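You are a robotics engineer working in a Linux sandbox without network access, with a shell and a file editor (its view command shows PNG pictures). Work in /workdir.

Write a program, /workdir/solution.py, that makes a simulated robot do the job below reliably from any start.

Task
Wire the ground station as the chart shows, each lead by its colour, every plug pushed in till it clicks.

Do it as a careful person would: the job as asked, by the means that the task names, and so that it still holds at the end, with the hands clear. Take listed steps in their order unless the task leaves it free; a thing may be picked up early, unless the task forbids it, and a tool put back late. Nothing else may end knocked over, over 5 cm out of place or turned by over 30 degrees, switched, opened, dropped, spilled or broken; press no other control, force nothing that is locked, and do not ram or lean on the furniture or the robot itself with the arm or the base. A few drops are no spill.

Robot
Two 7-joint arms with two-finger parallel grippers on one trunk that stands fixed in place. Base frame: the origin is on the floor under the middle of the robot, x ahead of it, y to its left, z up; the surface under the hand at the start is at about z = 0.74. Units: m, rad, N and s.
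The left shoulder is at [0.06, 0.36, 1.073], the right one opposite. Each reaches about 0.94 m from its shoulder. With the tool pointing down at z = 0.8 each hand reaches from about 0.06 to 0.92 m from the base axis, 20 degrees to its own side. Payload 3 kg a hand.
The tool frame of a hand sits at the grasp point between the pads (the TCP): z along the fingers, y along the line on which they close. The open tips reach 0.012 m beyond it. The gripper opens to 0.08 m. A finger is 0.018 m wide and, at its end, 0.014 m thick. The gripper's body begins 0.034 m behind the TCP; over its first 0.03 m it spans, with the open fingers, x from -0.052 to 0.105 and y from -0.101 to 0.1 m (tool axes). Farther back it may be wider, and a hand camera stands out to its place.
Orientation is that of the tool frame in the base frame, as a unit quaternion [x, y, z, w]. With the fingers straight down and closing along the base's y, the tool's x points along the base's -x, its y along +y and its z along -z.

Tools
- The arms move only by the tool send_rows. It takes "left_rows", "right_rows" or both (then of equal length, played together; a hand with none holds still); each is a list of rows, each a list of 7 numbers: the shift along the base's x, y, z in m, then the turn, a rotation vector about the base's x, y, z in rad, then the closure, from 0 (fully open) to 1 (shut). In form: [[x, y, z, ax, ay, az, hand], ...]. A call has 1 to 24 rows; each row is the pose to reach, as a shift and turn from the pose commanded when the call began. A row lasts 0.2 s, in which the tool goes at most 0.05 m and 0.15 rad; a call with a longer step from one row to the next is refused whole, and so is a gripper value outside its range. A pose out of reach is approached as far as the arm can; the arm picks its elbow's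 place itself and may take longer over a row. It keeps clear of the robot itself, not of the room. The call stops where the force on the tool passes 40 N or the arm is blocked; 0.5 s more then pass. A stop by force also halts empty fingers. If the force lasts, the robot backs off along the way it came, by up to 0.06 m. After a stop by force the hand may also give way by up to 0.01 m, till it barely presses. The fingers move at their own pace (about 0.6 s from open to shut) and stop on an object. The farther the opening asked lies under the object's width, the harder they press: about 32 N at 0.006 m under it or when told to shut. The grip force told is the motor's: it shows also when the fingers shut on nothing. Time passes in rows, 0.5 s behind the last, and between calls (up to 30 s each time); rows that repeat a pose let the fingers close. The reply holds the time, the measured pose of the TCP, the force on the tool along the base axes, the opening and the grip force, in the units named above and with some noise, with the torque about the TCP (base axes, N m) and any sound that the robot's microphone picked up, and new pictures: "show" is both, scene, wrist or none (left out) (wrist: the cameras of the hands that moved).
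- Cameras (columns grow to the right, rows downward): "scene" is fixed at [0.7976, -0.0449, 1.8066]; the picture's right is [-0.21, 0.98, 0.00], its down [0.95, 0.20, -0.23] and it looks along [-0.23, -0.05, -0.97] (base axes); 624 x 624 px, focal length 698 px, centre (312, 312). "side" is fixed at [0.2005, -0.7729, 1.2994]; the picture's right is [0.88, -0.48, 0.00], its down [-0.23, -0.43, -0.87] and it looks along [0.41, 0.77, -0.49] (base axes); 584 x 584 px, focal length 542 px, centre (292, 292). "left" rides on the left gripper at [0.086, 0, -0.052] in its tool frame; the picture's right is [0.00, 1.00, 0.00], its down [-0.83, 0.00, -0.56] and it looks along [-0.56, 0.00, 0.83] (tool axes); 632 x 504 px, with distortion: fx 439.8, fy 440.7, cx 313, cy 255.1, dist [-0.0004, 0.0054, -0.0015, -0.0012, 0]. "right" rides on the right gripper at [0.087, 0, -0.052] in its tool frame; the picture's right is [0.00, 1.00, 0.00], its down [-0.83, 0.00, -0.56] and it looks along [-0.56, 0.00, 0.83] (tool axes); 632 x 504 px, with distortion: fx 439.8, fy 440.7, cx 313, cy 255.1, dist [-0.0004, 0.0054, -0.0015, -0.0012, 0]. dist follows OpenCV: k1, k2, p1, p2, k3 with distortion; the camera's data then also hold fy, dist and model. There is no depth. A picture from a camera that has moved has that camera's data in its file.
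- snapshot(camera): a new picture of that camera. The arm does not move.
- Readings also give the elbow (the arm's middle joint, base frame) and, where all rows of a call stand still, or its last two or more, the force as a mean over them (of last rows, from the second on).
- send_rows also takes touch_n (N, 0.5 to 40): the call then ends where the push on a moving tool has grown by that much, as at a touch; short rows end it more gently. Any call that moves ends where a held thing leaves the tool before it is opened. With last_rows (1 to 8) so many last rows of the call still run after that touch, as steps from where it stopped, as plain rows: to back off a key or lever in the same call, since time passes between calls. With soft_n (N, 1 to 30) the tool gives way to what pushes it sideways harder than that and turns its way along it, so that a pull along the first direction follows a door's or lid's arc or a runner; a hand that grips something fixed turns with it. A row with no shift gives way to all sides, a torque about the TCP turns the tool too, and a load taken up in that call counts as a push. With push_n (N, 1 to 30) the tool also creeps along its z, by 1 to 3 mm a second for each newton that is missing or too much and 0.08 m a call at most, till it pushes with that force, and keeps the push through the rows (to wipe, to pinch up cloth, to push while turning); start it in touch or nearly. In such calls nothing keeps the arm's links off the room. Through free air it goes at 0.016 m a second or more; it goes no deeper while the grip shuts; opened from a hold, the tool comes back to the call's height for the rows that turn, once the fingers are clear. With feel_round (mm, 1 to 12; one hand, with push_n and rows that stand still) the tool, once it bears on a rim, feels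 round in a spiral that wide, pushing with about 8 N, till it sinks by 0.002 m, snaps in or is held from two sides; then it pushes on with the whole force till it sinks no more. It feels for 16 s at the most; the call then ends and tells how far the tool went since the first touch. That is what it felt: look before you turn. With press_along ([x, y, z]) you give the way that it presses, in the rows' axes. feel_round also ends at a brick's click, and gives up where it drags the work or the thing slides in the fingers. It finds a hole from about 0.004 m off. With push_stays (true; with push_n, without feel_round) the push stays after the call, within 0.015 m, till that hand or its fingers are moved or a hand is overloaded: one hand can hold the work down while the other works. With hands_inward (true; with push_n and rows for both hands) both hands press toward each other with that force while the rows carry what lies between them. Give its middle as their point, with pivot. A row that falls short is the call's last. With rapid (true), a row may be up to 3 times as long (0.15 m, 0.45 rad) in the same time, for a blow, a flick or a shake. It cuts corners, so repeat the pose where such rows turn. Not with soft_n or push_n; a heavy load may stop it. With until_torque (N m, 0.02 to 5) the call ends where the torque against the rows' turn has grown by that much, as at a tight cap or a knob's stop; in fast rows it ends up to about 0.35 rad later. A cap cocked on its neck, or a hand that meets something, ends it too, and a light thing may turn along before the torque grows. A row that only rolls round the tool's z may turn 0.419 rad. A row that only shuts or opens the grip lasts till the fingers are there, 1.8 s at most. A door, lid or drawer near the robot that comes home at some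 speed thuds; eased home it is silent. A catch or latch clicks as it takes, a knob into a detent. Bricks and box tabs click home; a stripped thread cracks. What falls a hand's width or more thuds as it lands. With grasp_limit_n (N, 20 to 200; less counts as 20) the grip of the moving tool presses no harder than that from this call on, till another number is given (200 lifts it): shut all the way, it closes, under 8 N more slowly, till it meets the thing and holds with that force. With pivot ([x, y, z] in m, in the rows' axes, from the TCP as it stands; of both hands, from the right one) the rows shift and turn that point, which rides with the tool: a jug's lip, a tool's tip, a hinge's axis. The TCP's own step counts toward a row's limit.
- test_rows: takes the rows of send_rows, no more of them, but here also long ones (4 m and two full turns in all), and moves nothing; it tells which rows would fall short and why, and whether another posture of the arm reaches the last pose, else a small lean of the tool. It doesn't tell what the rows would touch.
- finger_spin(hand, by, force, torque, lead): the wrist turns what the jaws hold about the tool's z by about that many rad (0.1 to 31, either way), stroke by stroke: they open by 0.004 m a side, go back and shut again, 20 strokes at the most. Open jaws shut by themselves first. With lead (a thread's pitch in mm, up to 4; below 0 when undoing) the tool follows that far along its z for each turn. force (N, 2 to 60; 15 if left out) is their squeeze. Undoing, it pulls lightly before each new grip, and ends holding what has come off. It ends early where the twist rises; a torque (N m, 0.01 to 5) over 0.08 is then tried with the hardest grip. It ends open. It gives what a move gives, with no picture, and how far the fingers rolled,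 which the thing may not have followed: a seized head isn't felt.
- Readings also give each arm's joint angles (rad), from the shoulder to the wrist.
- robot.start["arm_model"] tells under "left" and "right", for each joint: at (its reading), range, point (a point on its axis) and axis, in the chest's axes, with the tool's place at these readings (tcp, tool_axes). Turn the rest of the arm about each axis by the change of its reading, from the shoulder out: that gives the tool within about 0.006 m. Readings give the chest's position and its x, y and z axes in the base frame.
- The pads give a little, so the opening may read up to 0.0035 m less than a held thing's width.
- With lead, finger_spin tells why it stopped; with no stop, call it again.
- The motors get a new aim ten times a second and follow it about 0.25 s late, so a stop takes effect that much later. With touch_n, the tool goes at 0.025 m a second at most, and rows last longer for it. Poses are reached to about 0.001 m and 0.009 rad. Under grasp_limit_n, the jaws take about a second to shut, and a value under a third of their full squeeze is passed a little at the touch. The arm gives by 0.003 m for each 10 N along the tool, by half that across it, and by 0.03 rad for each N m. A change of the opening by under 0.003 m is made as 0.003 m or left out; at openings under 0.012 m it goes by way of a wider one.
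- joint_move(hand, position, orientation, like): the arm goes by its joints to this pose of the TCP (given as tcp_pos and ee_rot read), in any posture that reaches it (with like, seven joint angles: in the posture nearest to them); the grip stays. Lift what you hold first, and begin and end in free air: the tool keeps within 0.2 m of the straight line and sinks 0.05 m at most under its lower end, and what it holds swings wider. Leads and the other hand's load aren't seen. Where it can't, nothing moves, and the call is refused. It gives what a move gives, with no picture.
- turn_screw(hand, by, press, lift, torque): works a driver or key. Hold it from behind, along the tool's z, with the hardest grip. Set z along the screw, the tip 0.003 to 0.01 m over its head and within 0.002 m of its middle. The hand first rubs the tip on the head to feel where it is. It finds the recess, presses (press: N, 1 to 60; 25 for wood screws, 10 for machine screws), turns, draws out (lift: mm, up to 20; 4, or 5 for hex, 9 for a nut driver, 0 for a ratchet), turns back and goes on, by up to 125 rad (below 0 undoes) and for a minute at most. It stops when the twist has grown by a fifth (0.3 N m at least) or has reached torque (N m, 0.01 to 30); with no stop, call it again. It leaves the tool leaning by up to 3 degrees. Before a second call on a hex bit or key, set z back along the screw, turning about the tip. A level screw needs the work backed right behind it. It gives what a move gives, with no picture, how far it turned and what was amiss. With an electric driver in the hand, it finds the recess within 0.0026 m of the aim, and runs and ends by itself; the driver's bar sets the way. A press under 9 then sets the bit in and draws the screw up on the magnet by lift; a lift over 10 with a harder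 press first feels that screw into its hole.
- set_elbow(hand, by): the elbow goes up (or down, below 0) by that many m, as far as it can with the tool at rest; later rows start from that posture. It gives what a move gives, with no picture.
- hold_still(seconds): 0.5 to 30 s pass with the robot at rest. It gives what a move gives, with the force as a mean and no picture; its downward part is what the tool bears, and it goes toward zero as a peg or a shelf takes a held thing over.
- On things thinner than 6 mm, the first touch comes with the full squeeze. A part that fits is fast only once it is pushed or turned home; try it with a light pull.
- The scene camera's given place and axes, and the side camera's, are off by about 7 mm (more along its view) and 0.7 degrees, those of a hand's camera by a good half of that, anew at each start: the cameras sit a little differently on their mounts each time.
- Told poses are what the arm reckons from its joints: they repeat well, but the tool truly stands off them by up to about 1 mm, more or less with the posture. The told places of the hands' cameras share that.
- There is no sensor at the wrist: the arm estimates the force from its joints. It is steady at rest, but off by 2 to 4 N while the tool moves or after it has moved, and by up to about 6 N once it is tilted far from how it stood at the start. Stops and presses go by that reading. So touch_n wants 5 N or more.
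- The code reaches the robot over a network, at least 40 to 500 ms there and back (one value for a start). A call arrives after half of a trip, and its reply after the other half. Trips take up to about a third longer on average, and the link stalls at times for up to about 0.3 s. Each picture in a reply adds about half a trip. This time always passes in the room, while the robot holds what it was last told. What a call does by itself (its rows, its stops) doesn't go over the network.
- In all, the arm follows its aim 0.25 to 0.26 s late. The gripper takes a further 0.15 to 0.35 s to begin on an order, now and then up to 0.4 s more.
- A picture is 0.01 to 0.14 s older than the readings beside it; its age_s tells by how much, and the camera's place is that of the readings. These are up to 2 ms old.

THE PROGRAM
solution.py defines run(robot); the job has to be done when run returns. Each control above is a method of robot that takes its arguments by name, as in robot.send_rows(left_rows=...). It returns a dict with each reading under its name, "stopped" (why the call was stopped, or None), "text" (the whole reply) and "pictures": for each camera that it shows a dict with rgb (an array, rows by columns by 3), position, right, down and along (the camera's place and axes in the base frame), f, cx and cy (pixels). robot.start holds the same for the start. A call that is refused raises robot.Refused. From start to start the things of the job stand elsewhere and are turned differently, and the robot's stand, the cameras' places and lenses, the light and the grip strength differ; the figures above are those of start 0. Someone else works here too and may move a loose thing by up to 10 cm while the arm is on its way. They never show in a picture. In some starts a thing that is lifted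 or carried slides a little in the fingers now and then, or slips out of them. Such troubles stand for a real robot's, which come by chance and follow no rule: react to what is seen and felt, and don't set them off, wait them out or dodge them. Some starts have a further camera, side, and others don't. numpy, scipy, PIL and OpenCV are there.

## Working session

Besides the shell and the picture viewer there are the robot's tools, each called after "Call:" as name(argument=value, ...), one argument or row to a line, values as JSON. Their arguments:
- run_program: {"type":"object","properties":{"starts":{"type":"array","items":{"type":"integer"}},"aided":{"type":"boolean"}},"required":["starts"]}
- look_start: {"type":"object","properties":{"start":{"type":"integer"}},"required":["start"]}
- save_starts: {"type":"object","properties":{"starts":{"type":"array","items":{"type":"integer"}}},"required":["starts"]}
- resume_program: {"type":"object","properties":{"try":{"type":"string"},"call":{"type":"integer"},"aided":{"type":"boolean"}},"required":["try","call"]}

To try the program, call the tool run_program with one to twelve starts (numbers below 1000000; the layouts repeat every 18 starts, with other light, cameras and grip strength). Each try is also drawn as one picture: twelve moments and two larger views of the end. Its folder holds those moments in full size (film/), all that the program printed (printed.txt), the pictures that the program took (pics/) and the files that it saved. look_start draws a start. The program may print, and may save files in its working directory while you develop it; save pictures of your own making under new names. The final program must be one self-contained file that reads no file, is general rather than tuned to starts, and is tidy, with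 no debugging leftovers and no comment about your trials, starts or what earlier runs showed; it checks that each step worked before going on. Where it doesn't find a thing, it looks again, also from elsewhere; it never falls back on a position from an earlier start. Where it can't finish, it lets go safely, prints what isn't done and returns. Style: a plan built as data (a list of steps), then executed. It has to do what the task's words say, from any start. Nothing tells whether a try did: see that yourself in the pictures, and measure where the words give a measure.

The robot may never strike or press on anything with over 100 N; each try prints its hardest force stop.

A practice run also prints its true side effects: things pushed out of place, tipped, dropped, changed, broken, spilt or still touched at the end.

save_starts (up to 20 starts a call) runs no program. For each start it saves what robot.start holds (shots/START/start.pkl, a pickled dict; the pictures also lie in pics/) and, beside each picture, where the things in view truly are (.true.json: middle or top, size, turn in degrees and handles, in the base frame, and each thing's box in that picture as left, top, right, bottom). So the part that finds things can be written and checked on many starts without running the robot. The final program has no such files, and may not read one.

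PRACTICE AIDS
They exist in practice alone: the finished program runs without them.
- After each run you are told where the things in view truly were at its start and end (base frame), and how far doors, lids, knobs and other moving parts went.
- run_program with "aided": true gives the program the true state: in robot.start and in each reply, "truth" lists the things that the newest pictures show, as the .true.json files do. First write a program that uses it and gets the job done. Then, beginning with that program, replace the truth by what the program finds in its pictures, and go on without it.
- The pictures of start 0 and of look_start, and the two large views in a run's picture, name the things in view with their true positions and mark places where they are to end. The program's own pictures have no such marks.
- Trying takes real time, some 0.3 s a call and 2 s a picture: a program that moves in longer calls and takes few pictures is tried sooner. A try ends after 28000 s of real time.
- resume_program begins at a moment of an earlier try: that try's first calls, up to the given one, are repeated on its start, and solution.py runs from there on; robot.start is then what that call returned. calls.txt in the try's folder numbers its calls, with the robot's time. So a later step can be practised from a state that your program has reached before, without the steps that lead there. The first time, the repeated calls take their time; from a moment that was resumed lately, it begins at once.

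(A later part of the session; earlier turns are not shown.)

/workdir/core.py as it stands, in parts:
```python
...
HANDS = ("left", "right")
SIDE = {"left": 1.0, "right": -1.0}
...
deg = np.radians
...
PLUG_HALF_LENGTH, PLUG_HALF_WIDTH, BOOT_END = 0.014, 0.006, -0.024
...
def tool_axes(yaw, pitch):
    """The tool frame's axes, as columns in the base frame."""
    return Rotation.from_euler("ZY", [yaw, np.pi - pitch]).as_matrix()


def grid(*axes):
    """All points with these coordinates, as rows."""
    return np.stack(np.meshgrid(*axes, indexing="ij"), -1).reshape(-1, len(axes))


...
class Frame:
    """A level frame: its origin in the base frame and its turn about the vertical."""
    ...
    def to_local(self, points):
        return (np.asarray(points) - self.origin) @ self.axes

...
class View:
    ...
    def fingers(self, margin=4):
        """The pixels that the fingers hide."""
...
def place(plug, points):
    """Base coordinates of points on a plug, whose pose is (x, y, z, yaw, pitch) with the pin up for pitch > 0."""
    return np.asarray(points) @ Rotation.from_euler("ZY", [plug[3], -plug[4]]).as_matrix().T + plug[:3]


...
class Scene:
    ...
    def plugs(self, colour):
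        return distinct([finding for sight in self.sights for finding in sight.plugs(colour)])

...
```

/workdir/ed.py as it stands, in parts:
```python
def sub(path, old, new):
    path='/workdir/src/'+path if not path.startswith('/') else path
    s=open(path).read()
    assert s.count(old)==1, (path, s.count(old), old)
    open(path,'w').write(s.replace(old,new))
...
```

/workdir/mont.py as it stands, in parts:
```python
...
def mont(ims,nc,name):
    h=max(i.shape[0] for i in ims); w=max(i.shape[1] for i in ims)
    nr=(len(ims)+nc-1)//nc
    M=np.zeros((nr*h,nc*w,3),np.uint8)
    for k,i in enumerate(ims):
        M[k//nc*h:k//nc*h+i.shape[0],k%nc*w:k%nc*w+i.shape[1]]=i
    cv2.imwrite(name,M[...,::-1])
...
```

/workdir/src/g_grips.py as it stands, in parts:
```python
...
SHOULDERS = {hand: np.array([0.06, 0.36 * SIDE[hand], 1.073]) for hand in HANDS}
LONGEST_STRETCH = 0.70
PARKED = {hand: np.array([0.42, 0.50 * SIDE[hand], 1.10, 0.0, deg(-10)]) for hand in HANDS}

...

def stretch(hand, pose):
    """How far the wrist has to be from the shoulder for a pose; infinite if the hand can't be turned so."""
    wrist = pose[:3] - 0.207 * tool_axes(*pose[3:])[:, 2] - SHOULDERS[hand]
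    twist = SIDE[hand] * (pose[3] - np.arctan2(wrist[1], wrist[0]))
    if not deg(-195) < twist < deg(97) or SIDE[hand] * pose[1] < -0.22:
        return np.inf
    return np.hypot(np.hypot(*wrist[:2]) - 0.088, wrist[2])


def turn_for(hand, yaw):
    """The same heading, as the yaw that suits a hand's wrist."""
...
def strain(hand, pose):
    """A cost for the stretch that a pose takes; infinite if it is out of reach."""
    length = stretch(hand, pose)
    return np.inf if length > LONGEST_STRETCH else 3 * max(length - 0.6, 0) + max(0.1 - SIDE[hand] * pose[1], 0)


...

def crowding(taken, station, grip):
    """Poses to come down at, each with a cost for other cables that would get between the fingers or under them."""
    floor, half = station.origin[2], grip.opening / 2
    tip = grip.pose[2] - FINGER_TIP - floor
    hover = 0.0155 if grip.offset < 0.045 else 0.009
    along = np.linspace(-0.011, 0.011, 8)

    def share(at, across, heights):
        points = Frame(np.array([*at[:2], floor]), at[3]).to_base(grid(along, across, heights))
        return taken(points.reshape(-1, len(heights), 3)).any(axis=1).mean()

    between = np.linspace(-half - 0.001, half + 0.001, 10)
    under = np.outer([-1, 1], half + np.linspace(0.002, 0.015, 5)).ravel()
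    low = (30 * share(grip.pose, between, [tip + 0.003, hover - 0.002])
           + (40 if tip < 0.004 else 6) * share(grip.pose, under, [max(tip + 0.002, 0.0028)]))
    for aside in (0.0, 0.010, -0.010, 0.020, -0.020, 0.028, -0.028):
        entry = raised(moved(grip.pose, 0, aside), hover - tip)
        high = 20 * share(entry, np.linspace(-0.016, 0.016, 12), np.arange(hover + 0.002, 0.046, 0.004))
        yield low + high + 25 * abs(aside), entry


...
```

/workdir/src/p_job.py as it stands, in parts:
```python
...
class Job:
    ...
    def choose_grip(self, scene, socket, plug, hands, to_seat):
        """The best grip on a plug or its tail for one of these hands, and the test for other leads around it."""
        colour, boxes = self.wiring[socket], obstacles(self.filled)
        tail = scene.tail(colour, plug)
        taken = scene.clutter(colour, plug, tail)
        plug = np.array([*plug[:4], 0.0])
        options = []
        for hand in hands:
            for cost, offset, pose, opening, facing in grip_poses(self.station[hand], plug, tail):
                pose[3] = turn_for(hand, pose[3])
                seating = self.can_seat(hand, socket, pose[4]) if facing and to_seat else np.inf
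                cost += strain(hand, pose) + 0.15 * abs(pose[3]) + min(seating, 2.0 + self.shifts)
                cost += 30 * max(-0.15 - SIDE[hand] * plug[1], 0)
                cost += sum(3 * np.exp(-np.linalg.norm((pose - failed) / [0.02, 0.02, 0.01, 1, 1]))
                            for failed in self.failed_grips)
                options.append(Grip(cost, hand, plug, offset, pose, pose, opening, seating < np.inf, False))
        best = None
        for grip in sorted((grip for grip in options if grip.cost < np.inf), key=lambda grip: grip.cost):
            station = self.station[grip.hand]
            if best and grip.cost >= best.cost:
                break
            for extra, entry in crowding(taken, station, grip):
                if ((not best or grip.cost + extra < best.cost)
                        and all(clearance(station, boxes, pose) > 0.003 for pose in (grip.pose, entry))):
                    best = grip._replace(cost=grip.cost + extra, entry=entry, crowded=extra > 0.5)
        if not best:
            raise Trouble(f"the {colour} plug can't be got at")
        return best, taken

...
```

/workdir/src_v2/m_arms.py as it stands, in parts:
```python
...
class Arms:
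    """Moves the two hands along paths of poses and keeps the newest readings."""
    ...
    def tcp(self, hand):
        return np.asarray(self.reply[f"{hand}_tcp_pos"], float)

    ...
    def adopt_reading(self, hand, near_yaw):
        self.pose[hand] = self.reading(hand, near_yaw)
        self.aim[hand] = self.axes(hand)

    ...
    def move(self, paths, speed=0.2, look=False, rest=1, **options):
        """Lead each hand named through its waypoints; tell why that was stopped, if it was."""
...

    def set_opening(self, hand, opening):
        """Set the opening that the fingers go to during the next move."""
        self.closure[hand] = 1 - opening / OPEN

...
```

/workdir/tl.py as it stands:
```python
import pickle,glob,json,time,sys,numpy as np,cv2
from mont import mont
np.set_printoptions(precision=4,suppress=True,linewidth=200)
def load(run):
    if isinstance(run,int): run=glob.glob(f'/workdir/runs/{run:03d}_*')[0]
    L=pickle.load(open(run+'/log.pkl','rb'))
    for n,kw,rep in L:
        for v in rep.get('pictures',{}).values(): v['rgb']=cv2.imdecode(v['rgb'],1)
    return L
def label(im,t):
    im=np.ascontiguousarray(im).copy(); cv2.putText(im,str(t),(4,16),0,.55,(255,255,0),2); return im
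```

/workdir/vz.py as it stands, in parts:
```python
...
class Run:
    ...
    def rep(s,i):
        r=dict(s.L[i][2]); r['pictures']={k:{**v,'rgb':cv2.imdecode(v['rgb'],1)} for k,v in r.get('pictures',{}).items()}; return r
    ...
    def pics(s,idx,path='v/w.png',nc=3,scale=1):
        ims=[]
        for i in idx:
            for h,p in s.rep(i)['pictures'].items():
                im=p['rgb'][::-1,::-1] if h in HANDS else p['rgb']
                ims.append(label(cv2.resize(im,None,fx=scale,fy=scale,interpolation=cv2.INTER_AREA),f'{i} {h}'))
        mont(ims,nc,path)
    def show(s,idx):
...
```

```bash
cd /workdir && python3 -c "
from vz import *
import glob
for d in sorted(glob.glob('runs/009_*')):
    R=Run('/workdir/'+d)
    for h in HANDS:
        q=np.array([l[2][h+'_joint angles'] for l in R.L if h+'_joint angles' in l[2]])
        e=np.array([l[2][h+'_elbow'] for l in R.L if h+'_joint angles' in l[2]])
        short=sum(any('out of reach' in k and h in k for k in l[2]) for l in R.L)
        print(d[9:],f' {h[0]} {q.min(0).round(1)} {q.max(0).round(1)} short {short} elbow z {e[:,2].min():.2f} y {e[:,1].min():.2f} {e[:,1].max():.2f}')
R=Run('009_start2')
for h in HANDS:
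    last=None
    for i,l in enumerate(R.L[:222]):
        q=np.array(l[2][h+'_joint angles'])
        if last is not None and abs(q[2]-last[2])>0.35: print(h,i,np.round(l[2][h+'_tcp_pos'],3),last.round(1),q.round(1))
        last=q
"
```

```text
start10  l [-0.3 -0.5 -0.5  1.3 -0.8  0.1 -0.3] [0.7 1.  0.4 2.7 0.2 1.5 1.9] short 0 elbow z 1.18 y 0.17 0.42
start10  r [-0.7 -1.4 -2.8  1.6 -1.7 -0.1 -2.7] [2.9 0.7 0.6 2.9 1.2 1.8 2.1] short 2 elbow z 1.10 y -0.68 -0.15
start11  l [ 0.1 -0.7 -0.9  1.8 -0.6 -0.  -0.6] [1.1 0.7 0.3 2.9 0.7 1.5 1.5] short 0 elbow z 1.25 y 0.15 0.52
start11  r [-0.2 -0.8 -1.2  1.6 -0.6 -0.2 -0.9] [1.3 0.8 0.4 2.8 1.2 1.5 1.7] short 0 elbow z 1.23 y -0.55 -0.13
start12  l [-0.6 -0.6 -0.7  1.8 -0.7  0.  -0.4] [0.8 0.7 0.6 2.8 0.4 1.6 1.4] short 0 elbow z 1.26 y 0.20 0.46
start12  r [ 0.1 -0.7 -1.1  1.6 -0.6 -0.1 -1.2] [1.6 0.9 0.4 3.  1.2 1.5 1.6] short 0 elbow z 1.22 y -0.50 -0.10
start13  l [-0.3 -0.4 -0.4  1.4 -0.7  0.2 -0.3] [0.7 0.9 0.3 2.5 0.1 1.6 1.6] short 0 elbow z 1.19 y 0.18 0.39
start13  r [-0.7 -0.5 -0.5  1.4 -0.6  0.2 -2. ] [0.7 1.  0.6 2.6 0.2 1.6 1.8] short 0 elbow z 1.19 y -0.41 -0.19
start2  l [ 0.2 -0.5 -2.2  2.1 -0.6  0.  -1.9] [2.8 1.4 0.3 3.  1.9 1.9 1.4] short 0 elbow z 1.12 y 0.04 0.48
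start2  r [-2.  -0.8 -1.1  1.8 -0.6 -0.6 -3.3] [1.3 0.7 2.3 3.  2.9 1.5 1.5] short 187 elbow z 1.25 y -0.55 -0.14
start5  l [-0.9 -0.5 -0.2  1.2 -0.9  0.1 -0.8] [0.5 1.1 0.9 2.6 0.1 1.6 1.8] short 0 elbow z 1.15 y 0.23 0.42
start5  r [-0.9 -0.5 -0.3  0.9 -1.   0.  -1.4] [0.6 1.2 1.2 2.5 0.2 1.6 1.8] short 0 elbow z 1.11 y -0.39 -0.20
start6  l [ 0.1 -0.7 -0.9  1.5 -0.7  0.  -1. ] [1.2 1.  0.4 2.7 0.8 1.5 1.4] short 0 elbow z 1.19 y 0.10 0.52
start6  r [-0.2 -0.5 -0.7  1.6 -0.6  0.1 -0.7] [0.9 0.8 0.3 2.7 0.6 1.6 1.6] short 0 elbow z 1.23 y -0.45 -0.16
start8  l [-0.1 -0.5 -0.5  1.2 -0.7  0.2 -0.7] [0.8 1.  0.3 2.5 0.5 1.6 1.5] short 0 elbow z 1.17 y 0.17 0.41
start8  r [-0.9 -0.5 -0.6  1.4 -1.   0.1 -0.5] [0.8 0.9 1.1 2.7 0.2 1.6 1.6] short 0 elbow z 1.19 y -0.46 -0.18
left 7 [0.425 0.217 1.1  ] [ 0.3 -0.4  0.2  2.8 -0.6  0.3  0.9] [ 0.6 -0.3 -0.2  2.2  0.1  1.5  0.3]
left 21 [0.42 0.5  1.1 ] [ 0.6 -0.3 -0.3  2.2  0.   1.5  0.4] [ 0.4 -0.5 -0.6  2.4 -0.3  1.4 -0. ]
left 115 [0.415 0.11  0.96 ] [ 1.3  0.5 -0.5  2.5  1.   0.2 -0.7] [ 1.6 -0.3 -1.   2.6 -0.5  0.7  0.3]
left 119 [0.327 0.195 0.761] [ 1.7 -0.  -1.2  3.  -0.1  0.1 -0.5] [ 1.   0.3 -0.2  2.8  1.5  0.1 -1.7]
left 126 [0.28  0.186 0.96 ] [ 1.1  0.3 -0.1  2.8  1.9  0.  -1.9] [ 2.8  1.4 -2.   3.   1.1  1.5 -1.2]
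left 128 [0.314 0.158 0.825] [ 1.9  1.  -2.   2.2  0.7  1.9 -0.4] [ 2.5  1.1 -1.4  2.8  1.6  1.1 -1.5]
left 141 [0.425 0.218 1.1  ] [ 1.7  1.3 -1.5  2.1  1.4  1.3 -0.4] [ 1.9  1.  -2.   2.2  0.7  1.9 -0.4]
right 7 [ 0.424 -0.201  1.1  ] [ 0.2 -0.4  0.2  2.7 -0.5  0.3  1. ] [ 0.5 -0.3 -0.1  2.2  0.1  1.5  0.3]
right 9 [ 0.42 -0.5   1.1 ] [ 0.5 -0.3 -0.1  2.2  0.1  1.5  0.3] [ 0.3 -0.5 -0.5  2.4 -0.3  1.4 -0.1]
right 20 [ 0.425 -0.201  1.1  ] [ 0.3 -0.5 -0.5  2.4 -0.3  1.4 -0.1] [ 0.5 -0.3 -0.1  2.2  0.1  1.5  0.3]
right 54 [ 0.368 -0.124  0.82 ] [ 0.9  0.4 -0.1  2.7  0.5  0.  -0.1] [ 1.2  0.1 -0.5  2.8  0.2  0.2  0.2]
right 66 [ 0.448 -0.293  0.82 ] [ 0.8  0.4 -0.4  2.6  1.1  0.2 -1. ] [ 1.1  0.2 -0.8  2.7  0.6  0.3 -0.6]
right 174 [ 0.449 -0.294  0.767] [ 1.   0.2 -0.7  2.7  0.5  0.2 -0.5] [ 0.7  0.4 -0.3  2.6  0.9  0.1 -0.9]
right 181 [ 0.408 -0.293  0.959] [ 0.5  0.4 -0.1  2.7  1.1  0.  -1.1] [ 0.8 -0.6 -0.7  2.8 -0.5  0.8  0.2]
right 217 [ 0.312 -0.294  0.771] [ 0.6  0.3  0.1  2.9  0.2 -0.1 -0.3] [-0.3  0.3  0.7  3.   0.8 -0.2 -1.1]
right 220 [ 0.312 -0.295  0.915] [-0.3  0.4  0.7  3.   0.9 -0.3 -1.2] [-1.8  0.2  2.1  2.6  2.9 -0.6 -3.2]
```

```bash
cd /workdir && python3 tr.py 009_start13:0:150 | cut -c1-200 | grep -v survey; python3 -c "
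from vz import *
R=Run('009_start13'); R.show(range(115,123)); R.pics([98,99,106,107,114,115])
" | cut -c1-200
```

```text
== 009_start13
    [7 18.1] PLAN y>b | d4w d8w d0r 1y 2y 9b 7b 4w 8w 3g 6g 5r 0r i
    [7 18.1] DRAW_BACK #4white
    [8 21.9] choose_grip -> (G(5.0 right [-80.0 -105.6 13.3 -31° 3.0°] off56 shift))
    [9 27.0] look_closely -> ([-29.4 -132.8 5.6 -32° 0.2°])
    [9 27.0] choose_grip -> (G(5.1 right [-84.3 -100.1 13.3 -28° 3.0°] off64 shift))
    [14 38.0] take -> G(5.1 right [-84.3 -100.1 13.3 -28° 3.0°] off64 shift)
    [14 38.0] free_spot -> [-153.0 -60.1 13.3 -28° 3.0°]
    [19 52.2] shift -> True
    [19 52.2] DRAW_BACK #8white
    [20 55.0] choose_grip -> (G(2.4 right [-83.3 -204.8 15.0 -31° 3.0°] off7 shift))
    [21 59.7] look_closely -> ([-75.6 -209.3 5.9 -32° -3.3°])
    [21 59.7] choose_grip -> (G(2.4 right [-81.6 -205.6 15.0 -32° 3.0°] off7 shift))
    [26 69.8] take -> G(2.4 right [-81.6 -205.6 15.0 -32° 3.0°] off7 shift)
    [26 69.8] free_spot -> [-124.5 -194.4 15.0 -20° 3.0°]
    [31 82.2] shift -> True
    [31 82.2] DRAW_BACK #0red
    [32 85.0] choose_grip -> (G(2.6 left [-70.4 384.8 15.0 9° 3.0°] off7 shift))
    [33 89.7] look_closely -> ([-62.5 386.0 6.1 8° -1.6°])
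    [33 89.7] choose_grip -> (G(2.1 left [-64.5 385.7 15.0 8° 3.0°] off2 shift))
    [38 100.2] take -> G(2.1 left [-64.5 385.7 15.0 8° 3.0°] off2 shift)
    [38 100.2] free_spot -> [-142.0 375.0 15.0 -0° 3.0°]
    [43 113.6] shift -> True
    [44 115.9] PLAN y>b w>b | d7b 1y 2y 4w 8w 9b 7b 3g 6g 5r 0r i
    [44 115.9] DRAW_BACK #7blue
    [45 119.5] choose_grip -> (G(2.4 left [-110.9 62.1 15.0 9° 3.0°] off7 shift))
    [46 124.0] look_closely -> ([-103.4 61.9 6.1 8° -1.6°])
    [46 124.0] choose_grip -> (G(2.2 left [-105.4 61.6 15.0 8° 3.0°] off2 shift))
    [51 134.4] take -> G(2.2 left [-105.4 61.6 15.0 8° 3.0°] off2 shift)
    [51 134.4] free_spot -> [-162.0 63.0 15.0 -0° 3.0°]
    [56 147.3] shift -> True
    [57 149.8] PLAN y>b w>b | d7b 1y 2y 4w 8w 9b 7b 3g 6g 5r 0r i
    [57 149.8] DRAW_BACK #7blue
    [58 153.4] choose_grip -> (G(2.2 left [-162.1 64.3 15.0 -0° 3.0°] off2 shift))
    [59 157.8] look_closely -> ([-159.9 63.1 6.1 -1° -1.5°])
    [59 157.8] choose_grip -> (G(2.2 left [-161.9 63.1 15.0 -1° 3.0°] off2 shift))
    [64 168.2] take -> G(2.2 left [-161.9 63.1 15.0 -1° 3.0°] off2 shift)
    [64 168.2] free_spot -> [-202.0 63.0 15.0 -0° 3.0°]
    [69 180.1] shift -> True
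    [70 182.5] PLAN y>b w>b | d7b 1y 2y 4w 8w 9b 7b 3g 6g 5r 0r i
    [70 182.5] DRAW_BACK #7blue
    [71 186.4] choose_grip -> (G(2.2 left [-202.4 61.6 15.0 -3° 3.0°] off2 shift))
    [72 191.1] look_closely -> ([-198.7 62.8 6.1 -2° -1.5°])
    [72 191.1] choose_grip -> (G(2.2 left [-200.7 62.8 15.0 -2° 3.0°] off2 shift))
    [77 201.6] take -> G(2.2 left [-200.7 62.8 15.0 -2° 3.0°] off2 shift)
    [77 201.6] free_spot -> [-162.0 63.0 15.0 -0° 3.0°]
    [82 213.7] shift -> True
    [83 216.1] PLAN y>b w>b | 1y 2y 8w 9b 7b 4w 3g 6g 5r 0r i
    [83 216.1] WIRE #1yellow
    [84 219.6] choose_grip -> (G(0.2 left [-74.7 102.1 15.0 -2° 3.0°] off2 D))
    [85 224.1] look_closely -> ([-72.6 100.7 6.2 -3° -1.9°])
    [85 224.1] choose_grip -> (G(0.2 left [-74.6 100.8 15.0 -3° 3.0°] off2 D))
    [90 234.8] take -> G(0.2 left [-74.6 100.8 15.0 -3° 3.0°] off2 D)
    [91 244.0] carry -> True
    [91 244.0] held [-0.3 -0.3 0.3 -0.1 -0.6] 0.12
    [91 244.0] measure_held -> [-15.8 210.8 50.6 -0° 3.2°]
    [93 250.8] < l row4 sank snap
    [96 255.4] push_home -> True
    [96 255.4] WIRE #2yellow
    [97 258.4] choose_grip -> (G(2.0 left [-80.6 10.9 18.0 -12° 3.0°] off2 D crowded))
    [98 264.0] look_closely -> ([-77.6 11.7 6.3 -11° -1.5°])
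    [98 264.0] choose_grip -> (G(1.6 left [-79.5 12.1 18.0 -11° 3.0°] off2 D crowded))
    [102 272.0] < l row2 touch None
    [102 272.0] take -> None
    [105 284.2] choose_grip -> (G(4.6 left [-85.4 13.3 18.0 -12° 3.0°] off7 D crowded))
    [106 289.3] look_closely -> ([-77.5 12.3 6.2 -11° -1.8°])
    [106 289.3] choose_grip -> (G(4.3 left [-79.5 12.7 19.0 7° 11.0°] off2 D crowded))
    [110 298.7] < l row6 touch None
    [110 298.7] take -> None
    [113 311.0] choose_grip -> (G(5.4 right [-140.7 25.6 13.3 -21° 3.0°] off64 shift))
    [114 316.5] look_closely -> ([-77.0 11.5 6.4 -11° -1.6°])
    [114 316.5] choose_grip -> (G(5.4 right [-146.6 29.2 13.3 -21° 3.0°] off72 shift))
    [119 327.0] < r row1 passed its limit at 40 N (the readings are from after the stop) None
    [119 327.0] take -> None
    [122 340.1] choose_grip -> (G(5.6 right [-117.3 18.9 13.3 167° 3.0°] off40 shift))
    [123 345.6] look_closely -> ([-76.6 11.7 6.4 -13° -1.8°])
    [123 345.6] choose_grip -> (G(5.6 right [-115.5 21.0 13.3 163° 3.0°] off40 shift))
    [129 362.3] take -> G(5.6 right [-115.5 21.0 13.3 163° 3.0°] off40 shift)
    [129 362.3] free_spot -> [-135.7 64.4 13.3 156° 3.0°]
    [131 368.3] < r row3 touch None
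    [133 378.6] shift -> True
    [135 385.3] choose_grip -> (G(1.2 left [-100.1 49.8 15.0 -27° 3.0°] off2 D))
    [136 389.8] look_closely -> ([-98.1 48.1 6.3 -27° -2.1°])
    [136 389.8] choose_grip -> (G(1.2 left [-99.9 49.0 15.0 -27° 3.0°] off2 D))
    [141 400.3] take -> G(1.2 left [-99.9 49.0 15.0 -27° 3.0°] off2 D)
    [142 409.0] carry -> True
    [142 409.0] held [-0.1 0. 1.4 -0.3 -0.7] 0.113
    [142 409.0] measure_held -> [-15.9 138.6 49.4 -0° 3.2°]
    [144 415.6] < l row4 sank snap
    [147 420.1] push_home -> True
    [148 422.5] PLAN w>b | 8w 9b 7b 4w 3g 6g 5r 0r i
    [148 422.5] WIRE #8white
    [149 425.5] choose_grip -> (G(0.2 right [-121.0 -195.1 15.0 -20° 3.0°] off2 D))
    [150 429.8] look_closely -> ([-117.8 -196.2 6.3 -21° -2.3°])
    [150 429.8] choose_grip -> (G(0.2 right [-119.7 -195.5 15.0 -21° 3.0°] off2 D))
    [155 440.1] take -> G(0.2 right [-119.7 -195.5 15.0 -21° 3.0°] off2 D)
    [156 447.4] carry -> True
    [156 447.4] held [-0.8 0.1 0.8 -0.2 0.4] 0.08
    [156 447.4] measure_held -> [-13.1 -210.1 49.9 -0° 2.7°]
    [158 454.4] < r row4 sank snap
    [161 458.9] push_home -> True
115 send_rows {'right_rows': 5} 319.1  
     right [-148.3   29.3   79.9] [-21.3   3.1] last row [-0.0433  0.014  -0.005   0.     -0.     -0.1542  1.    ] F [-0.4, 0.4, -2.2] w 0.0 q [0.742, 0.522, -0.11, 2.066, 0.014, 0.529, 1.007]
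116 send_rows {'touch_n': 10, 'right_rows': 7} 322.5  
     right [-148.4   29.5   20.2] [-21.2   3.1] last row [ 0.     0.    -0.059  0.     0.     0.     1.   ] F [0.5, 0.6, -1.5] w 0.0 q [0.731, 0.66, -0.096, 2.03, 0.026, 0.429, 1.004]
117 send_rows {'right_rows': 3} 324.1  
     right [-148.4   29.4   20.2] [-21.2   3.1] last row [0.  0.  0.  0.  0.  0.  0.8] F [0.6, 0.5, -1.6] w 0.016 q [0.731, 0.66, -0.096, 2.03, 0.026, 0.429, 1.004]
118 send_rows {'touch_n': 7, 'right_rows': 6} 326.0  
     right [-147.5   29.9   13.4] [-21.2   3.1] last row [ 0.      0.     -0.0077  0.      0.      0.      0.8   ] F [0.0, -0.3, 1.1] w 0.016 q [0.728, 0.677, -0.093, 2.021, 0.028, 0.419, 1.0]
119 send_rows {'right_rows': 3} 327.0 stopped in row 1 (right hand): the force on the tool passed its limit at 40 N (the reading 
     right [-147.7   29.8   13.4] [-21.2   3. ] last row [0. 0. 0. 0. 0. 0. 1.] F [-0.5, 0.3, -1.6] w 0.0064 q [0.726, 0.677, -0.091, 2.023, 0.03, 0.417, 0.998]
     {'stops so far': '1, the hardest at 40 N', 'stopped in row 1 (right hand)': 'the force on the tool passed its limit at 40 N (the readings are from after the stop); the commanded pose is now the m
120 send_rows {'right_rows': 3} 328.2  
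     right [-147.6   29.9   13.4] [-21.2   3. ] last row [ 0.      0.      0.      0.0002 -0.0001  0.      0.8   ] F [-0.3, 0.1, -1.5] w 0.016 q [0.726, 0.677, -0.091, 2.023, 0.03, 0.415, 0.998]
     {'stops so far': '1, the hardest at 40 N'}
121 send_rows {'touch_n': 8, 'right_rows': 19} 337.3  
     right [-147.6   29.6  220.3] [-21.2   3. ] last row [0.     0.     0.2066 0.     0.     0.     0.8   ] F [-1.3, 0.1, -1.7] w 0.016 q [0.747, 0.258, -0.119, 2.042, -0.019, 0.813, 1.016]
     {'stops so far': '1, the hardest at 40 N'}
122 send_rows {'show': 'wrist', 'left_rows': 10, 'right_rows': 10} 340.1  
     left [-165.6  209.9  359.4] [ -0.3 -21.7] last row [ 0.1045 -0.3315 -0.0006  0.0003  0.2094 -0.0025  0.7   ] F [-1.9, 0.1, -2.3] w 0.024 q [0.274, 0.066, 0.072, 1.873, 0.115, 1.564, 0.319]
     right [-164.8 -210.2  359.8] [ -0.2 -22. ] last row [-0.0175 -0.2397  0.14    0.081   0.4318  0.3633  0.7   ] F [-0.5, 0.1, -2.4] w 0.024 q [0.45, 0.007, -0.255, 1.941, 0.077, 1.571, 0.185]
     {'stops so far': '1, the hardest at 40 N'}
```

View /workdir/v/w.png

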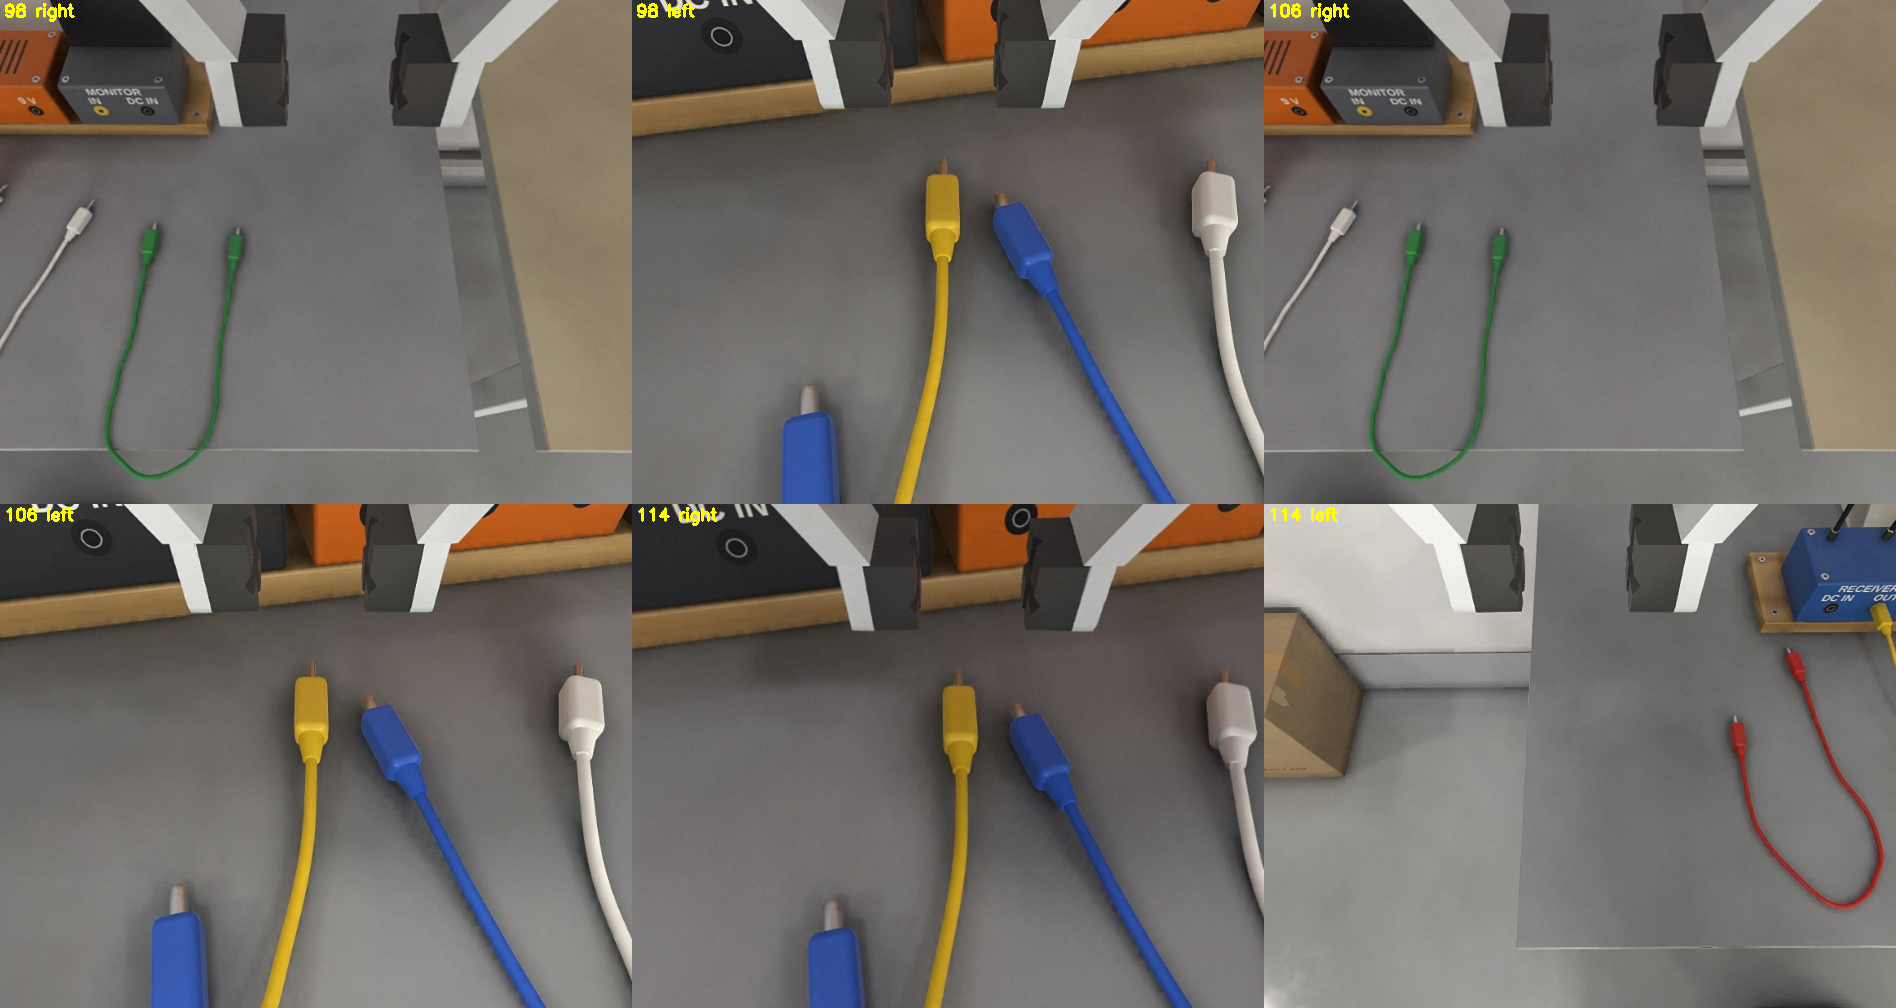

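```bash
cd /workdir && python3 -c "
from vz import *
ims=[]
for n,i,h in (('009_start10',86,'right'),('009_start2',108,'left'),('009_start5',9,'left'),('009_start5',151,'left'),('009_start5',159,'right'),('009_start5',168,'left')):
    R=Run(n); ims.append(label(R.rep(i)['pictures'][h]['rgb'][::-1,::-1],f'{n} {i}'))
mont(ims,3,'v/w.png')
Run('009_start10').show(range(86,94)); Run('009_start2').show(range(108,115));Run('009_start5').show(range(9,16))
" | cut -c1-150
```

```text
86 send_rows {'show': 'wrist', 'right_rows': 19, 'left_rows': 19} 260.3  
     left [-219.5  591.6  359.5] [ -0.2 -10.2] last row [-0.055   0.3814 -0.      0.0001 -0.2094 -0.0007  0.7   ] F [1.6, -0.4, 0.5] w 0.0238 q [0.038
     right [-232.7 -263.9   84.5] [89.5  3.2] last row [-0.0676 -0.054  -0.275   0.3403 -0.3429  1.5306  0.7   ] F [-2.5, -2.6, 0.3] w 0.0238 q [1.321
87 send_rows {'right_rows': 24} 266.5  
     right [-232.2 -261.4   84.4] [-59.3   2.9] last row [-0.      0.0028  0.     -0.     -0.     -2.5942  1.    ] F [-1.1, -3.3, 1.1] w 0.0 q [1.361,
88 send_rows {'right_rows': 7} 271.0  
     right [-232.3 -260.2   80.1] [-90.    2.9] last row [-0.      0.0006 -0.005   0.      0.     -0.5405  1.    ] F [-1.1, -0.5, 1.0] w 0.0 q [2.262,
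89 send_rows {'touch_n': 10, 'right_rows': 7} 273.0  
     right [-232.2 -261.3   50.8] [-89.9   2.6] last row [ 0.      0.     -0.0525  0.      0.      0.      1.    ] F [-0.1, -1.6, 0.0] w 0.0 q [2.733,
     {'right hand out of reach, approached as far as the arm can': 'row 4 (row 4: joint 3, 7 at its end (1 is at the shoulder); short by 0.013 m and 0
90 send_rows {'touch_n': 10, 'right_rows': 2} 274.8  
     right [-232.  -260.4   53.4] [-90.4   2.8] last row [-0.0006  0.0009  0.003  -0.0071 -0.0113 -0.0047  1.    ] F [-0.5, -1.7, 0.4] w 0.0 q [2.737,
91 send_rows {'right_rows': 3} 276.3  
     right [-232.  -260.3   53.5] [-90.4   2.8] last row [0.  0.  0.  0.  0.  0.  0.7] F [-0.6, -1.6, 0.5] w 0.024 q [2.737, -0.182, -2.84, 2.822, -0.
92 send_rows {'touch_n': 7, 'right_rows': 8} 277.8  
     right [-232.1 -260.1   54.3] [-90.4   2.8] last row [ 0.      0.     -0.0388  0.      0.      0.      0.7   ] F [-0.8, -1.5, 0.1] w 0.024 q [2.73
     {'right hand out of reach, approached as far as the arm can': 'row 1 (row 1: joint 3, 7 at its end (1 is at the shoulder); short by 0.013 m and 0
93 send_rows {'right_rows': 3} 279.0  
     right [-232.2 -260.1   54.4] [-90.4   2.8] last row [ 0.      0.      0.     -0.     -0.0012  0.      0.7   ] F [-0.8, -1.4, 0.1] w 0.024 q [2.73
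108 send_rows {'show': 'wrist', 'left_rows': 11, 'right_rows': 11} 277.5  
     left [-194.7  114.5   84.5] [-34.9   2.8] last row [-0.03   -0.0957 -0.275  -0.1326 -0.4227 -0.5964  0.7   ] F [-0.6, 0.9, -0.1] w 0.0237 q [1.59
     right [-170.6 -508.9  360.5] [ 0.1 -9.9] last row [-0.005  -0.2987  0.0001 -0.0001 -0.2094  0.0005  0.7   ] F [0.5, 0.3, -0.2] w 0.0237 q [0.815,
109 send_rows {'left_rows': 4} 279.5  
     left [-185.7   85.3   79.5] [-34.4   2.8] last row [ 0.0088 -0.0293 -0.005  -0.     -0.      0.0053  1.    ] F [0.1, 0.5, -1.3] w 0.0 q [1.557, 0
110 send_rows {'touch_n': 10, 'left_rows': 8} 283.1  
     left [-174.3  101.2   27.1] [-34.4   2.8] last row [ 0.0113  0.0165 -0.0525  0.      0.      0.      1.    ] F [-1.2, 2.0, -1.7] w 0.0 q [1.311, 
111 send_rows {'left_rows': 3} 284.7  
     left [-174.6  101.7   26.9] [-34.4   2.8] last row [0.  0.  0.  0.  0.  0.  0.7] F [-1.5, 2.5, -1.3] w 0.024 q [1.309, 0.476, -0.518, 2.52, 0.97,
112 send_rows {'touch_n': 7, 'left_rows': 6} 286.6  
     left [-174.5  101.7   15.2] [-34.4   2.8] last row [ 0.      0.     -0.0125  0.      0.      0.      0.7   ] F [0.5, 1.9, 0.6] w 0.024 q [1.267, 
113 send_rows {'left_rows': 3} 292.6  
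     left [-174.5  101.6   15.2] [-34.4   2.8] last row [0. 0. 0. 0. 0. 0. 1.] F [0.9, 1.9, 0.5] w 0.0138 q [1.267, 0.51, -0.468, 2.499, 1.021, 0.246,
114 send_rows {'left_rows': 3} 294.1  
     left [-174.8  101.6   14.2] [-34.4   2.8] last row [0.  0.  0.  0.  0.  0.  0.7] F [-0.1, 1.1, -0.2] w 0.0238 q [1.264, 0.511, -0.464, 2.498, 1.0
9 send_rows {'show': 'wrist', 'left_rows': 12, 'right_rows': 12} 31.6  
     left [-37.9 186.4 164.7] [-52.5   2.8] last row [ 0.1266 -0.0236 -0.195  -0.1998 -0.4052 -0.9011  0.7   ] F [-0.2, -2.4, 1.4] w 0.0238 q [0.225, 
     right [-319.7 -507.9  360.1] [  0.1 -10. ] last row [-0.1549 -0.2984  0.0003  0.0002 -0.2094 -0.0017  0.7   ] F [-0.1, 1.6, -1.9] w 0.0245 q [0.0
10 send_rows {'left_rows': 12} 36.3  
     left [-111.7  279.9   80.3] [-43.2   3.2] last row [-0.0734  0.0938 -0.085  -0.     -0.      0.1626  1.    ] F [0.4, -0.7, 0.6] w 0.0 q [0.133, 0
11 send_rows {'touch_n': 10, 'left_rows': 7} 40.0  
     left [-112.1  280.3   21.2] [-43.2   3.2] last row [ 0.     0.    -0.059  0.     0.     0.     1.   ] F [0.3, -0.7, 1.5] w 0.0 q [0.143, 0.611, -
12 send_rows {'left_rows': 3} 42.1  
     left [-112.1  280.3   21.2] [-43.2   3.2] last row [0.  0.  0.  0.  0.  0.  0.8] F [0.3, -0.8, 1.4] w 0.016 q [0.143, 0.609, -0.014, 2.128, 0.113
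13 send_rows {'touch_n': 7, 'left_rows': 6} 44.2 stopped in row 5 (left hand): the force on the tool changed by as much as was asked; the c 
     left [-111.8  280.    16.5] [-43.2   3.2] last row [ 0.      0.     -0.0077  0.      0.      0.      0.8   ] F [-2.1, -0.7, 2.0] w 0.016 q [0.141
     {'stopped in row 5 (left hand)': "the force on the tool changed by as much as was asked; the commanded pose now lies on the row's line, as far al
14 send_rows {'left_rows': 3} 46.0  
     left [-111.9  279.4   16.3] [-43.2   3.2] last row [ 0.      0.      0.     -0.0004  0.0004 -0.      1.    ] F [-4.1, -2.0, 3.4] w 0.0 q [0.141, 
15 send_rows {'left_rows': 3} 47.9  
     left [-111.7  279.8   16.3] [-43.2   3.2] last row [0.  0.  0.  0.  0.  0.  0.8] F [-2.0, -0.7, 2.8] w 0.016 q [0.141, 0.623, -0.012, 2.122, 0.11
```

View /workdir/v/w.png

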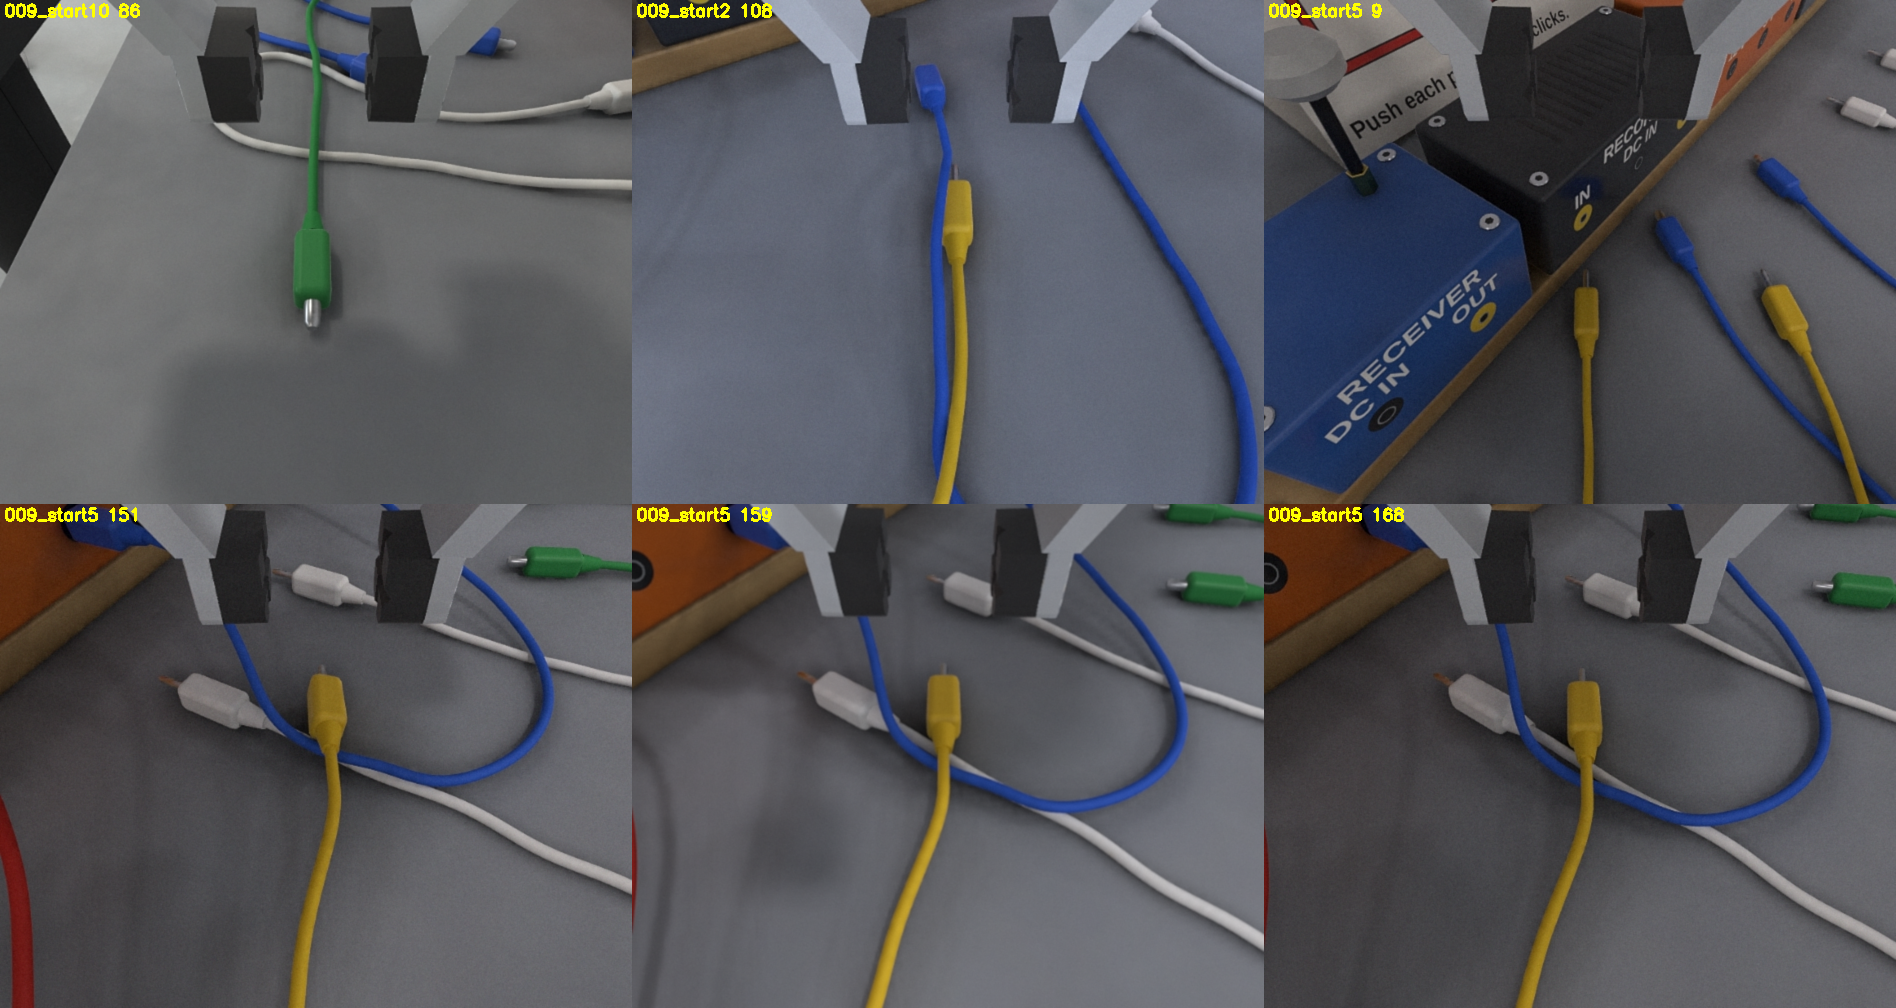

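```bash
cd /workdir && cat ed.py && cp -r src src_v3 && cat > /tmp/e1.py <<'EOF'
from ed import *
sub('g_grips.py','''def stretch(hand, pose):
    """How far the wrist has to be from the shoulder for a pose; infinite if the hand can't be turned so."""
    wrist = pose[:3] - 0.207 * tool_axes(*pose[3:])[:, 2] - SHOULDERS[hand]
    twist = SIDE[hand] * (pose[3] - np.arctan2(wrist[1], wrist[0]))
    if not deg(-195) < twist < deg(97) or SIDE[hand] * pose[1] < -0.22:
        return np.inf
    return np.hypot(np.hypot(*wrist[:2]) - 0.088, wrist[2])


''','')
sub('g_grips.py','''    """A cost for the stretch that a pose takes; infinite if it is out of reach."""
    length = stretch(hand, pose)
    return np.inf if length > LONGEST_STRETCH else 3 * max(length - 0.6, 0) + max(0.1 - SIDE[hand] * pose[1], 0)
''','''    """A cost for how far a pose stretches or folds the arm; infinite if it is out of reach."""
    wrist = pose[:3] - 0.207 * tool_axes(*pose[3:])[:, 2] - SHOULDERS[hand]
    radius, outward = np.hypot(*wrist[:2]), SIDE[hand] * pose[1]
    stretch = np.hypot(radius - 0.088, wrist[2])
    twist = SIDE[hand] * (pose[3] - np.arctan2(wrist[1], wrist[0]))
    if stretch > LONGEST_STRETCH or not deg(-195) < twist < deg(97) or outward < -0.22:
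        return np.inf
    return 3 * max(stretch - 0.6, 0) + 40 * max(TIGHTEST_FOLD - radius, 0) + max(0.1 - outward, 0)
''')
sub('g_grips.py','LONGEST_STRETCH = 0.70\n','LONGEST_STRETCH, TIGHTEST_FOLD = 0.70, 0.32\n')
sub('g_grips.py','''def crowding(taken, station, grip):''','''def straddles(grip, plugs):
    """Whether one of these plugs would be under or between the open fingers."""
    body = grid(np.linspace(-0.020, PLUG_HALF_LENGTH, 8), [-0.005, 0.005], [0.0])
    room = [0.010, grip.opening / 2 + 0.015, np.inf]
    return any((np.abs(Frame(grip.pose[:3], grip.pose[3]).to_local(place(plug, body))) < room).all(axis=1).any()
               for plug in plugs)


def crowding(taken, station, grip):''')
sub('p_job.py','''        plug = np.array([*plug[:4], 0.0])
        options = []
''','''        plug = np.array([*plug[:4], 0.0])
        neighbours = [other for other in self.plugs.values() if np.linalg.norm(other[:2] - plug[:2]) > 0.011]
        options = []
''')
sub('p_job.py','''                break
            for extra, entry in crowding(taken, station, grip):
''','''                break
            if straddles(grip, neighbours):
                grip = grip._replace(cost=grip.cost + 4)
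            for extra, entry in crowding(taken, station, grip):
''')
sub('m_arms.py','''    def set_opening(self, hand, opening):''','''    def unwind(self, hand, pose):
        """If an arm has wound itself up, bring it back to its first posture, with the hand at a pose in free air."""
        if np.abs(self.reply[f"{hand}_joint angles"])[[2, 4]].max() > 0.9:
            self.reply = self.robot.joint_move(
                hand=hand, position=pose[:3].tolist(), like=list(self.robot.start[f"{hand}_joint angles"]),
                orientation=Rotation.from_matrix(tool_axes(*pose[3:])).as_quat().tolist())
            self.adopt_reading(hand, pose[3])

    def set_opening(self, hand, opening):''')
EOF
python3 /tmp/e1.py && cat > src/exp_unwind.py <<'EOF'

def run(robot):
    arms = Arms(robot)
    like = {"left": [0.22, 0.286, 0.094, 1.578, -0.028, 1.279, 0.319], "right": [0.098, -0.014, 0.066, 2.025, 0.0, 1.131, 0.164]}
    for hand in ("right", "left"):
        pose = np.array([0.425, 0.21 * SIDE[hand], 1.10, 0, deg(-22)])
        print(hand, arms.reply[f"{hand}_joint angles"], arms.tcp(hand), arms.reply["time_s"])
        try:
            arms.reply = robot.joint_move(hand=hand, position=pose[:3].tolist(), like=like[hand], orientation=Rotation.from_matrix(tool_axes(*pose[3:])).as_quat().tolist())
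            print(arms.reply["text"][:900])
            arms.adopt_reading(hand, 0)
        except robot.Refused as e:
            print("refused", e)
        print(hand, arms.reply[f"{hand}_joint angles"], arms.tcp(hand), arms.reply["time_s"])
    print(arms.move({hand: [PARKED[hand]] for hand in HANDS}), arms.tcp("left"), arms.tcp("right"))
EOF
./build.sh final src/exp_unwind.py; sed -n 225,230p runs/009_start2/calls.txt | cut -c1-150
```

```text
def sub(path, old, new):
    path='/workdir/src/'+path if not path.startswith('/') else path
    s=open(path).read()
    assert s.count(old)==1, (path, s.count(old), old)
    open(path,'w').write(s.replace(old,new))
def between(path, a, b, new):
    path='/workdir/src/'+path
    s=open(path).read()
    i=s.index(a); j=s.index(b,i) if b else len(s)
    open(path,'w').write(s[:i]+new+s[j:])
225 620.5 s send_rows
226 621.3 s send_rows
227 622.6 s send_rows
228 623.9 s send_rows
229 625.8 s send_rows
230 626.7 s send_rows
```

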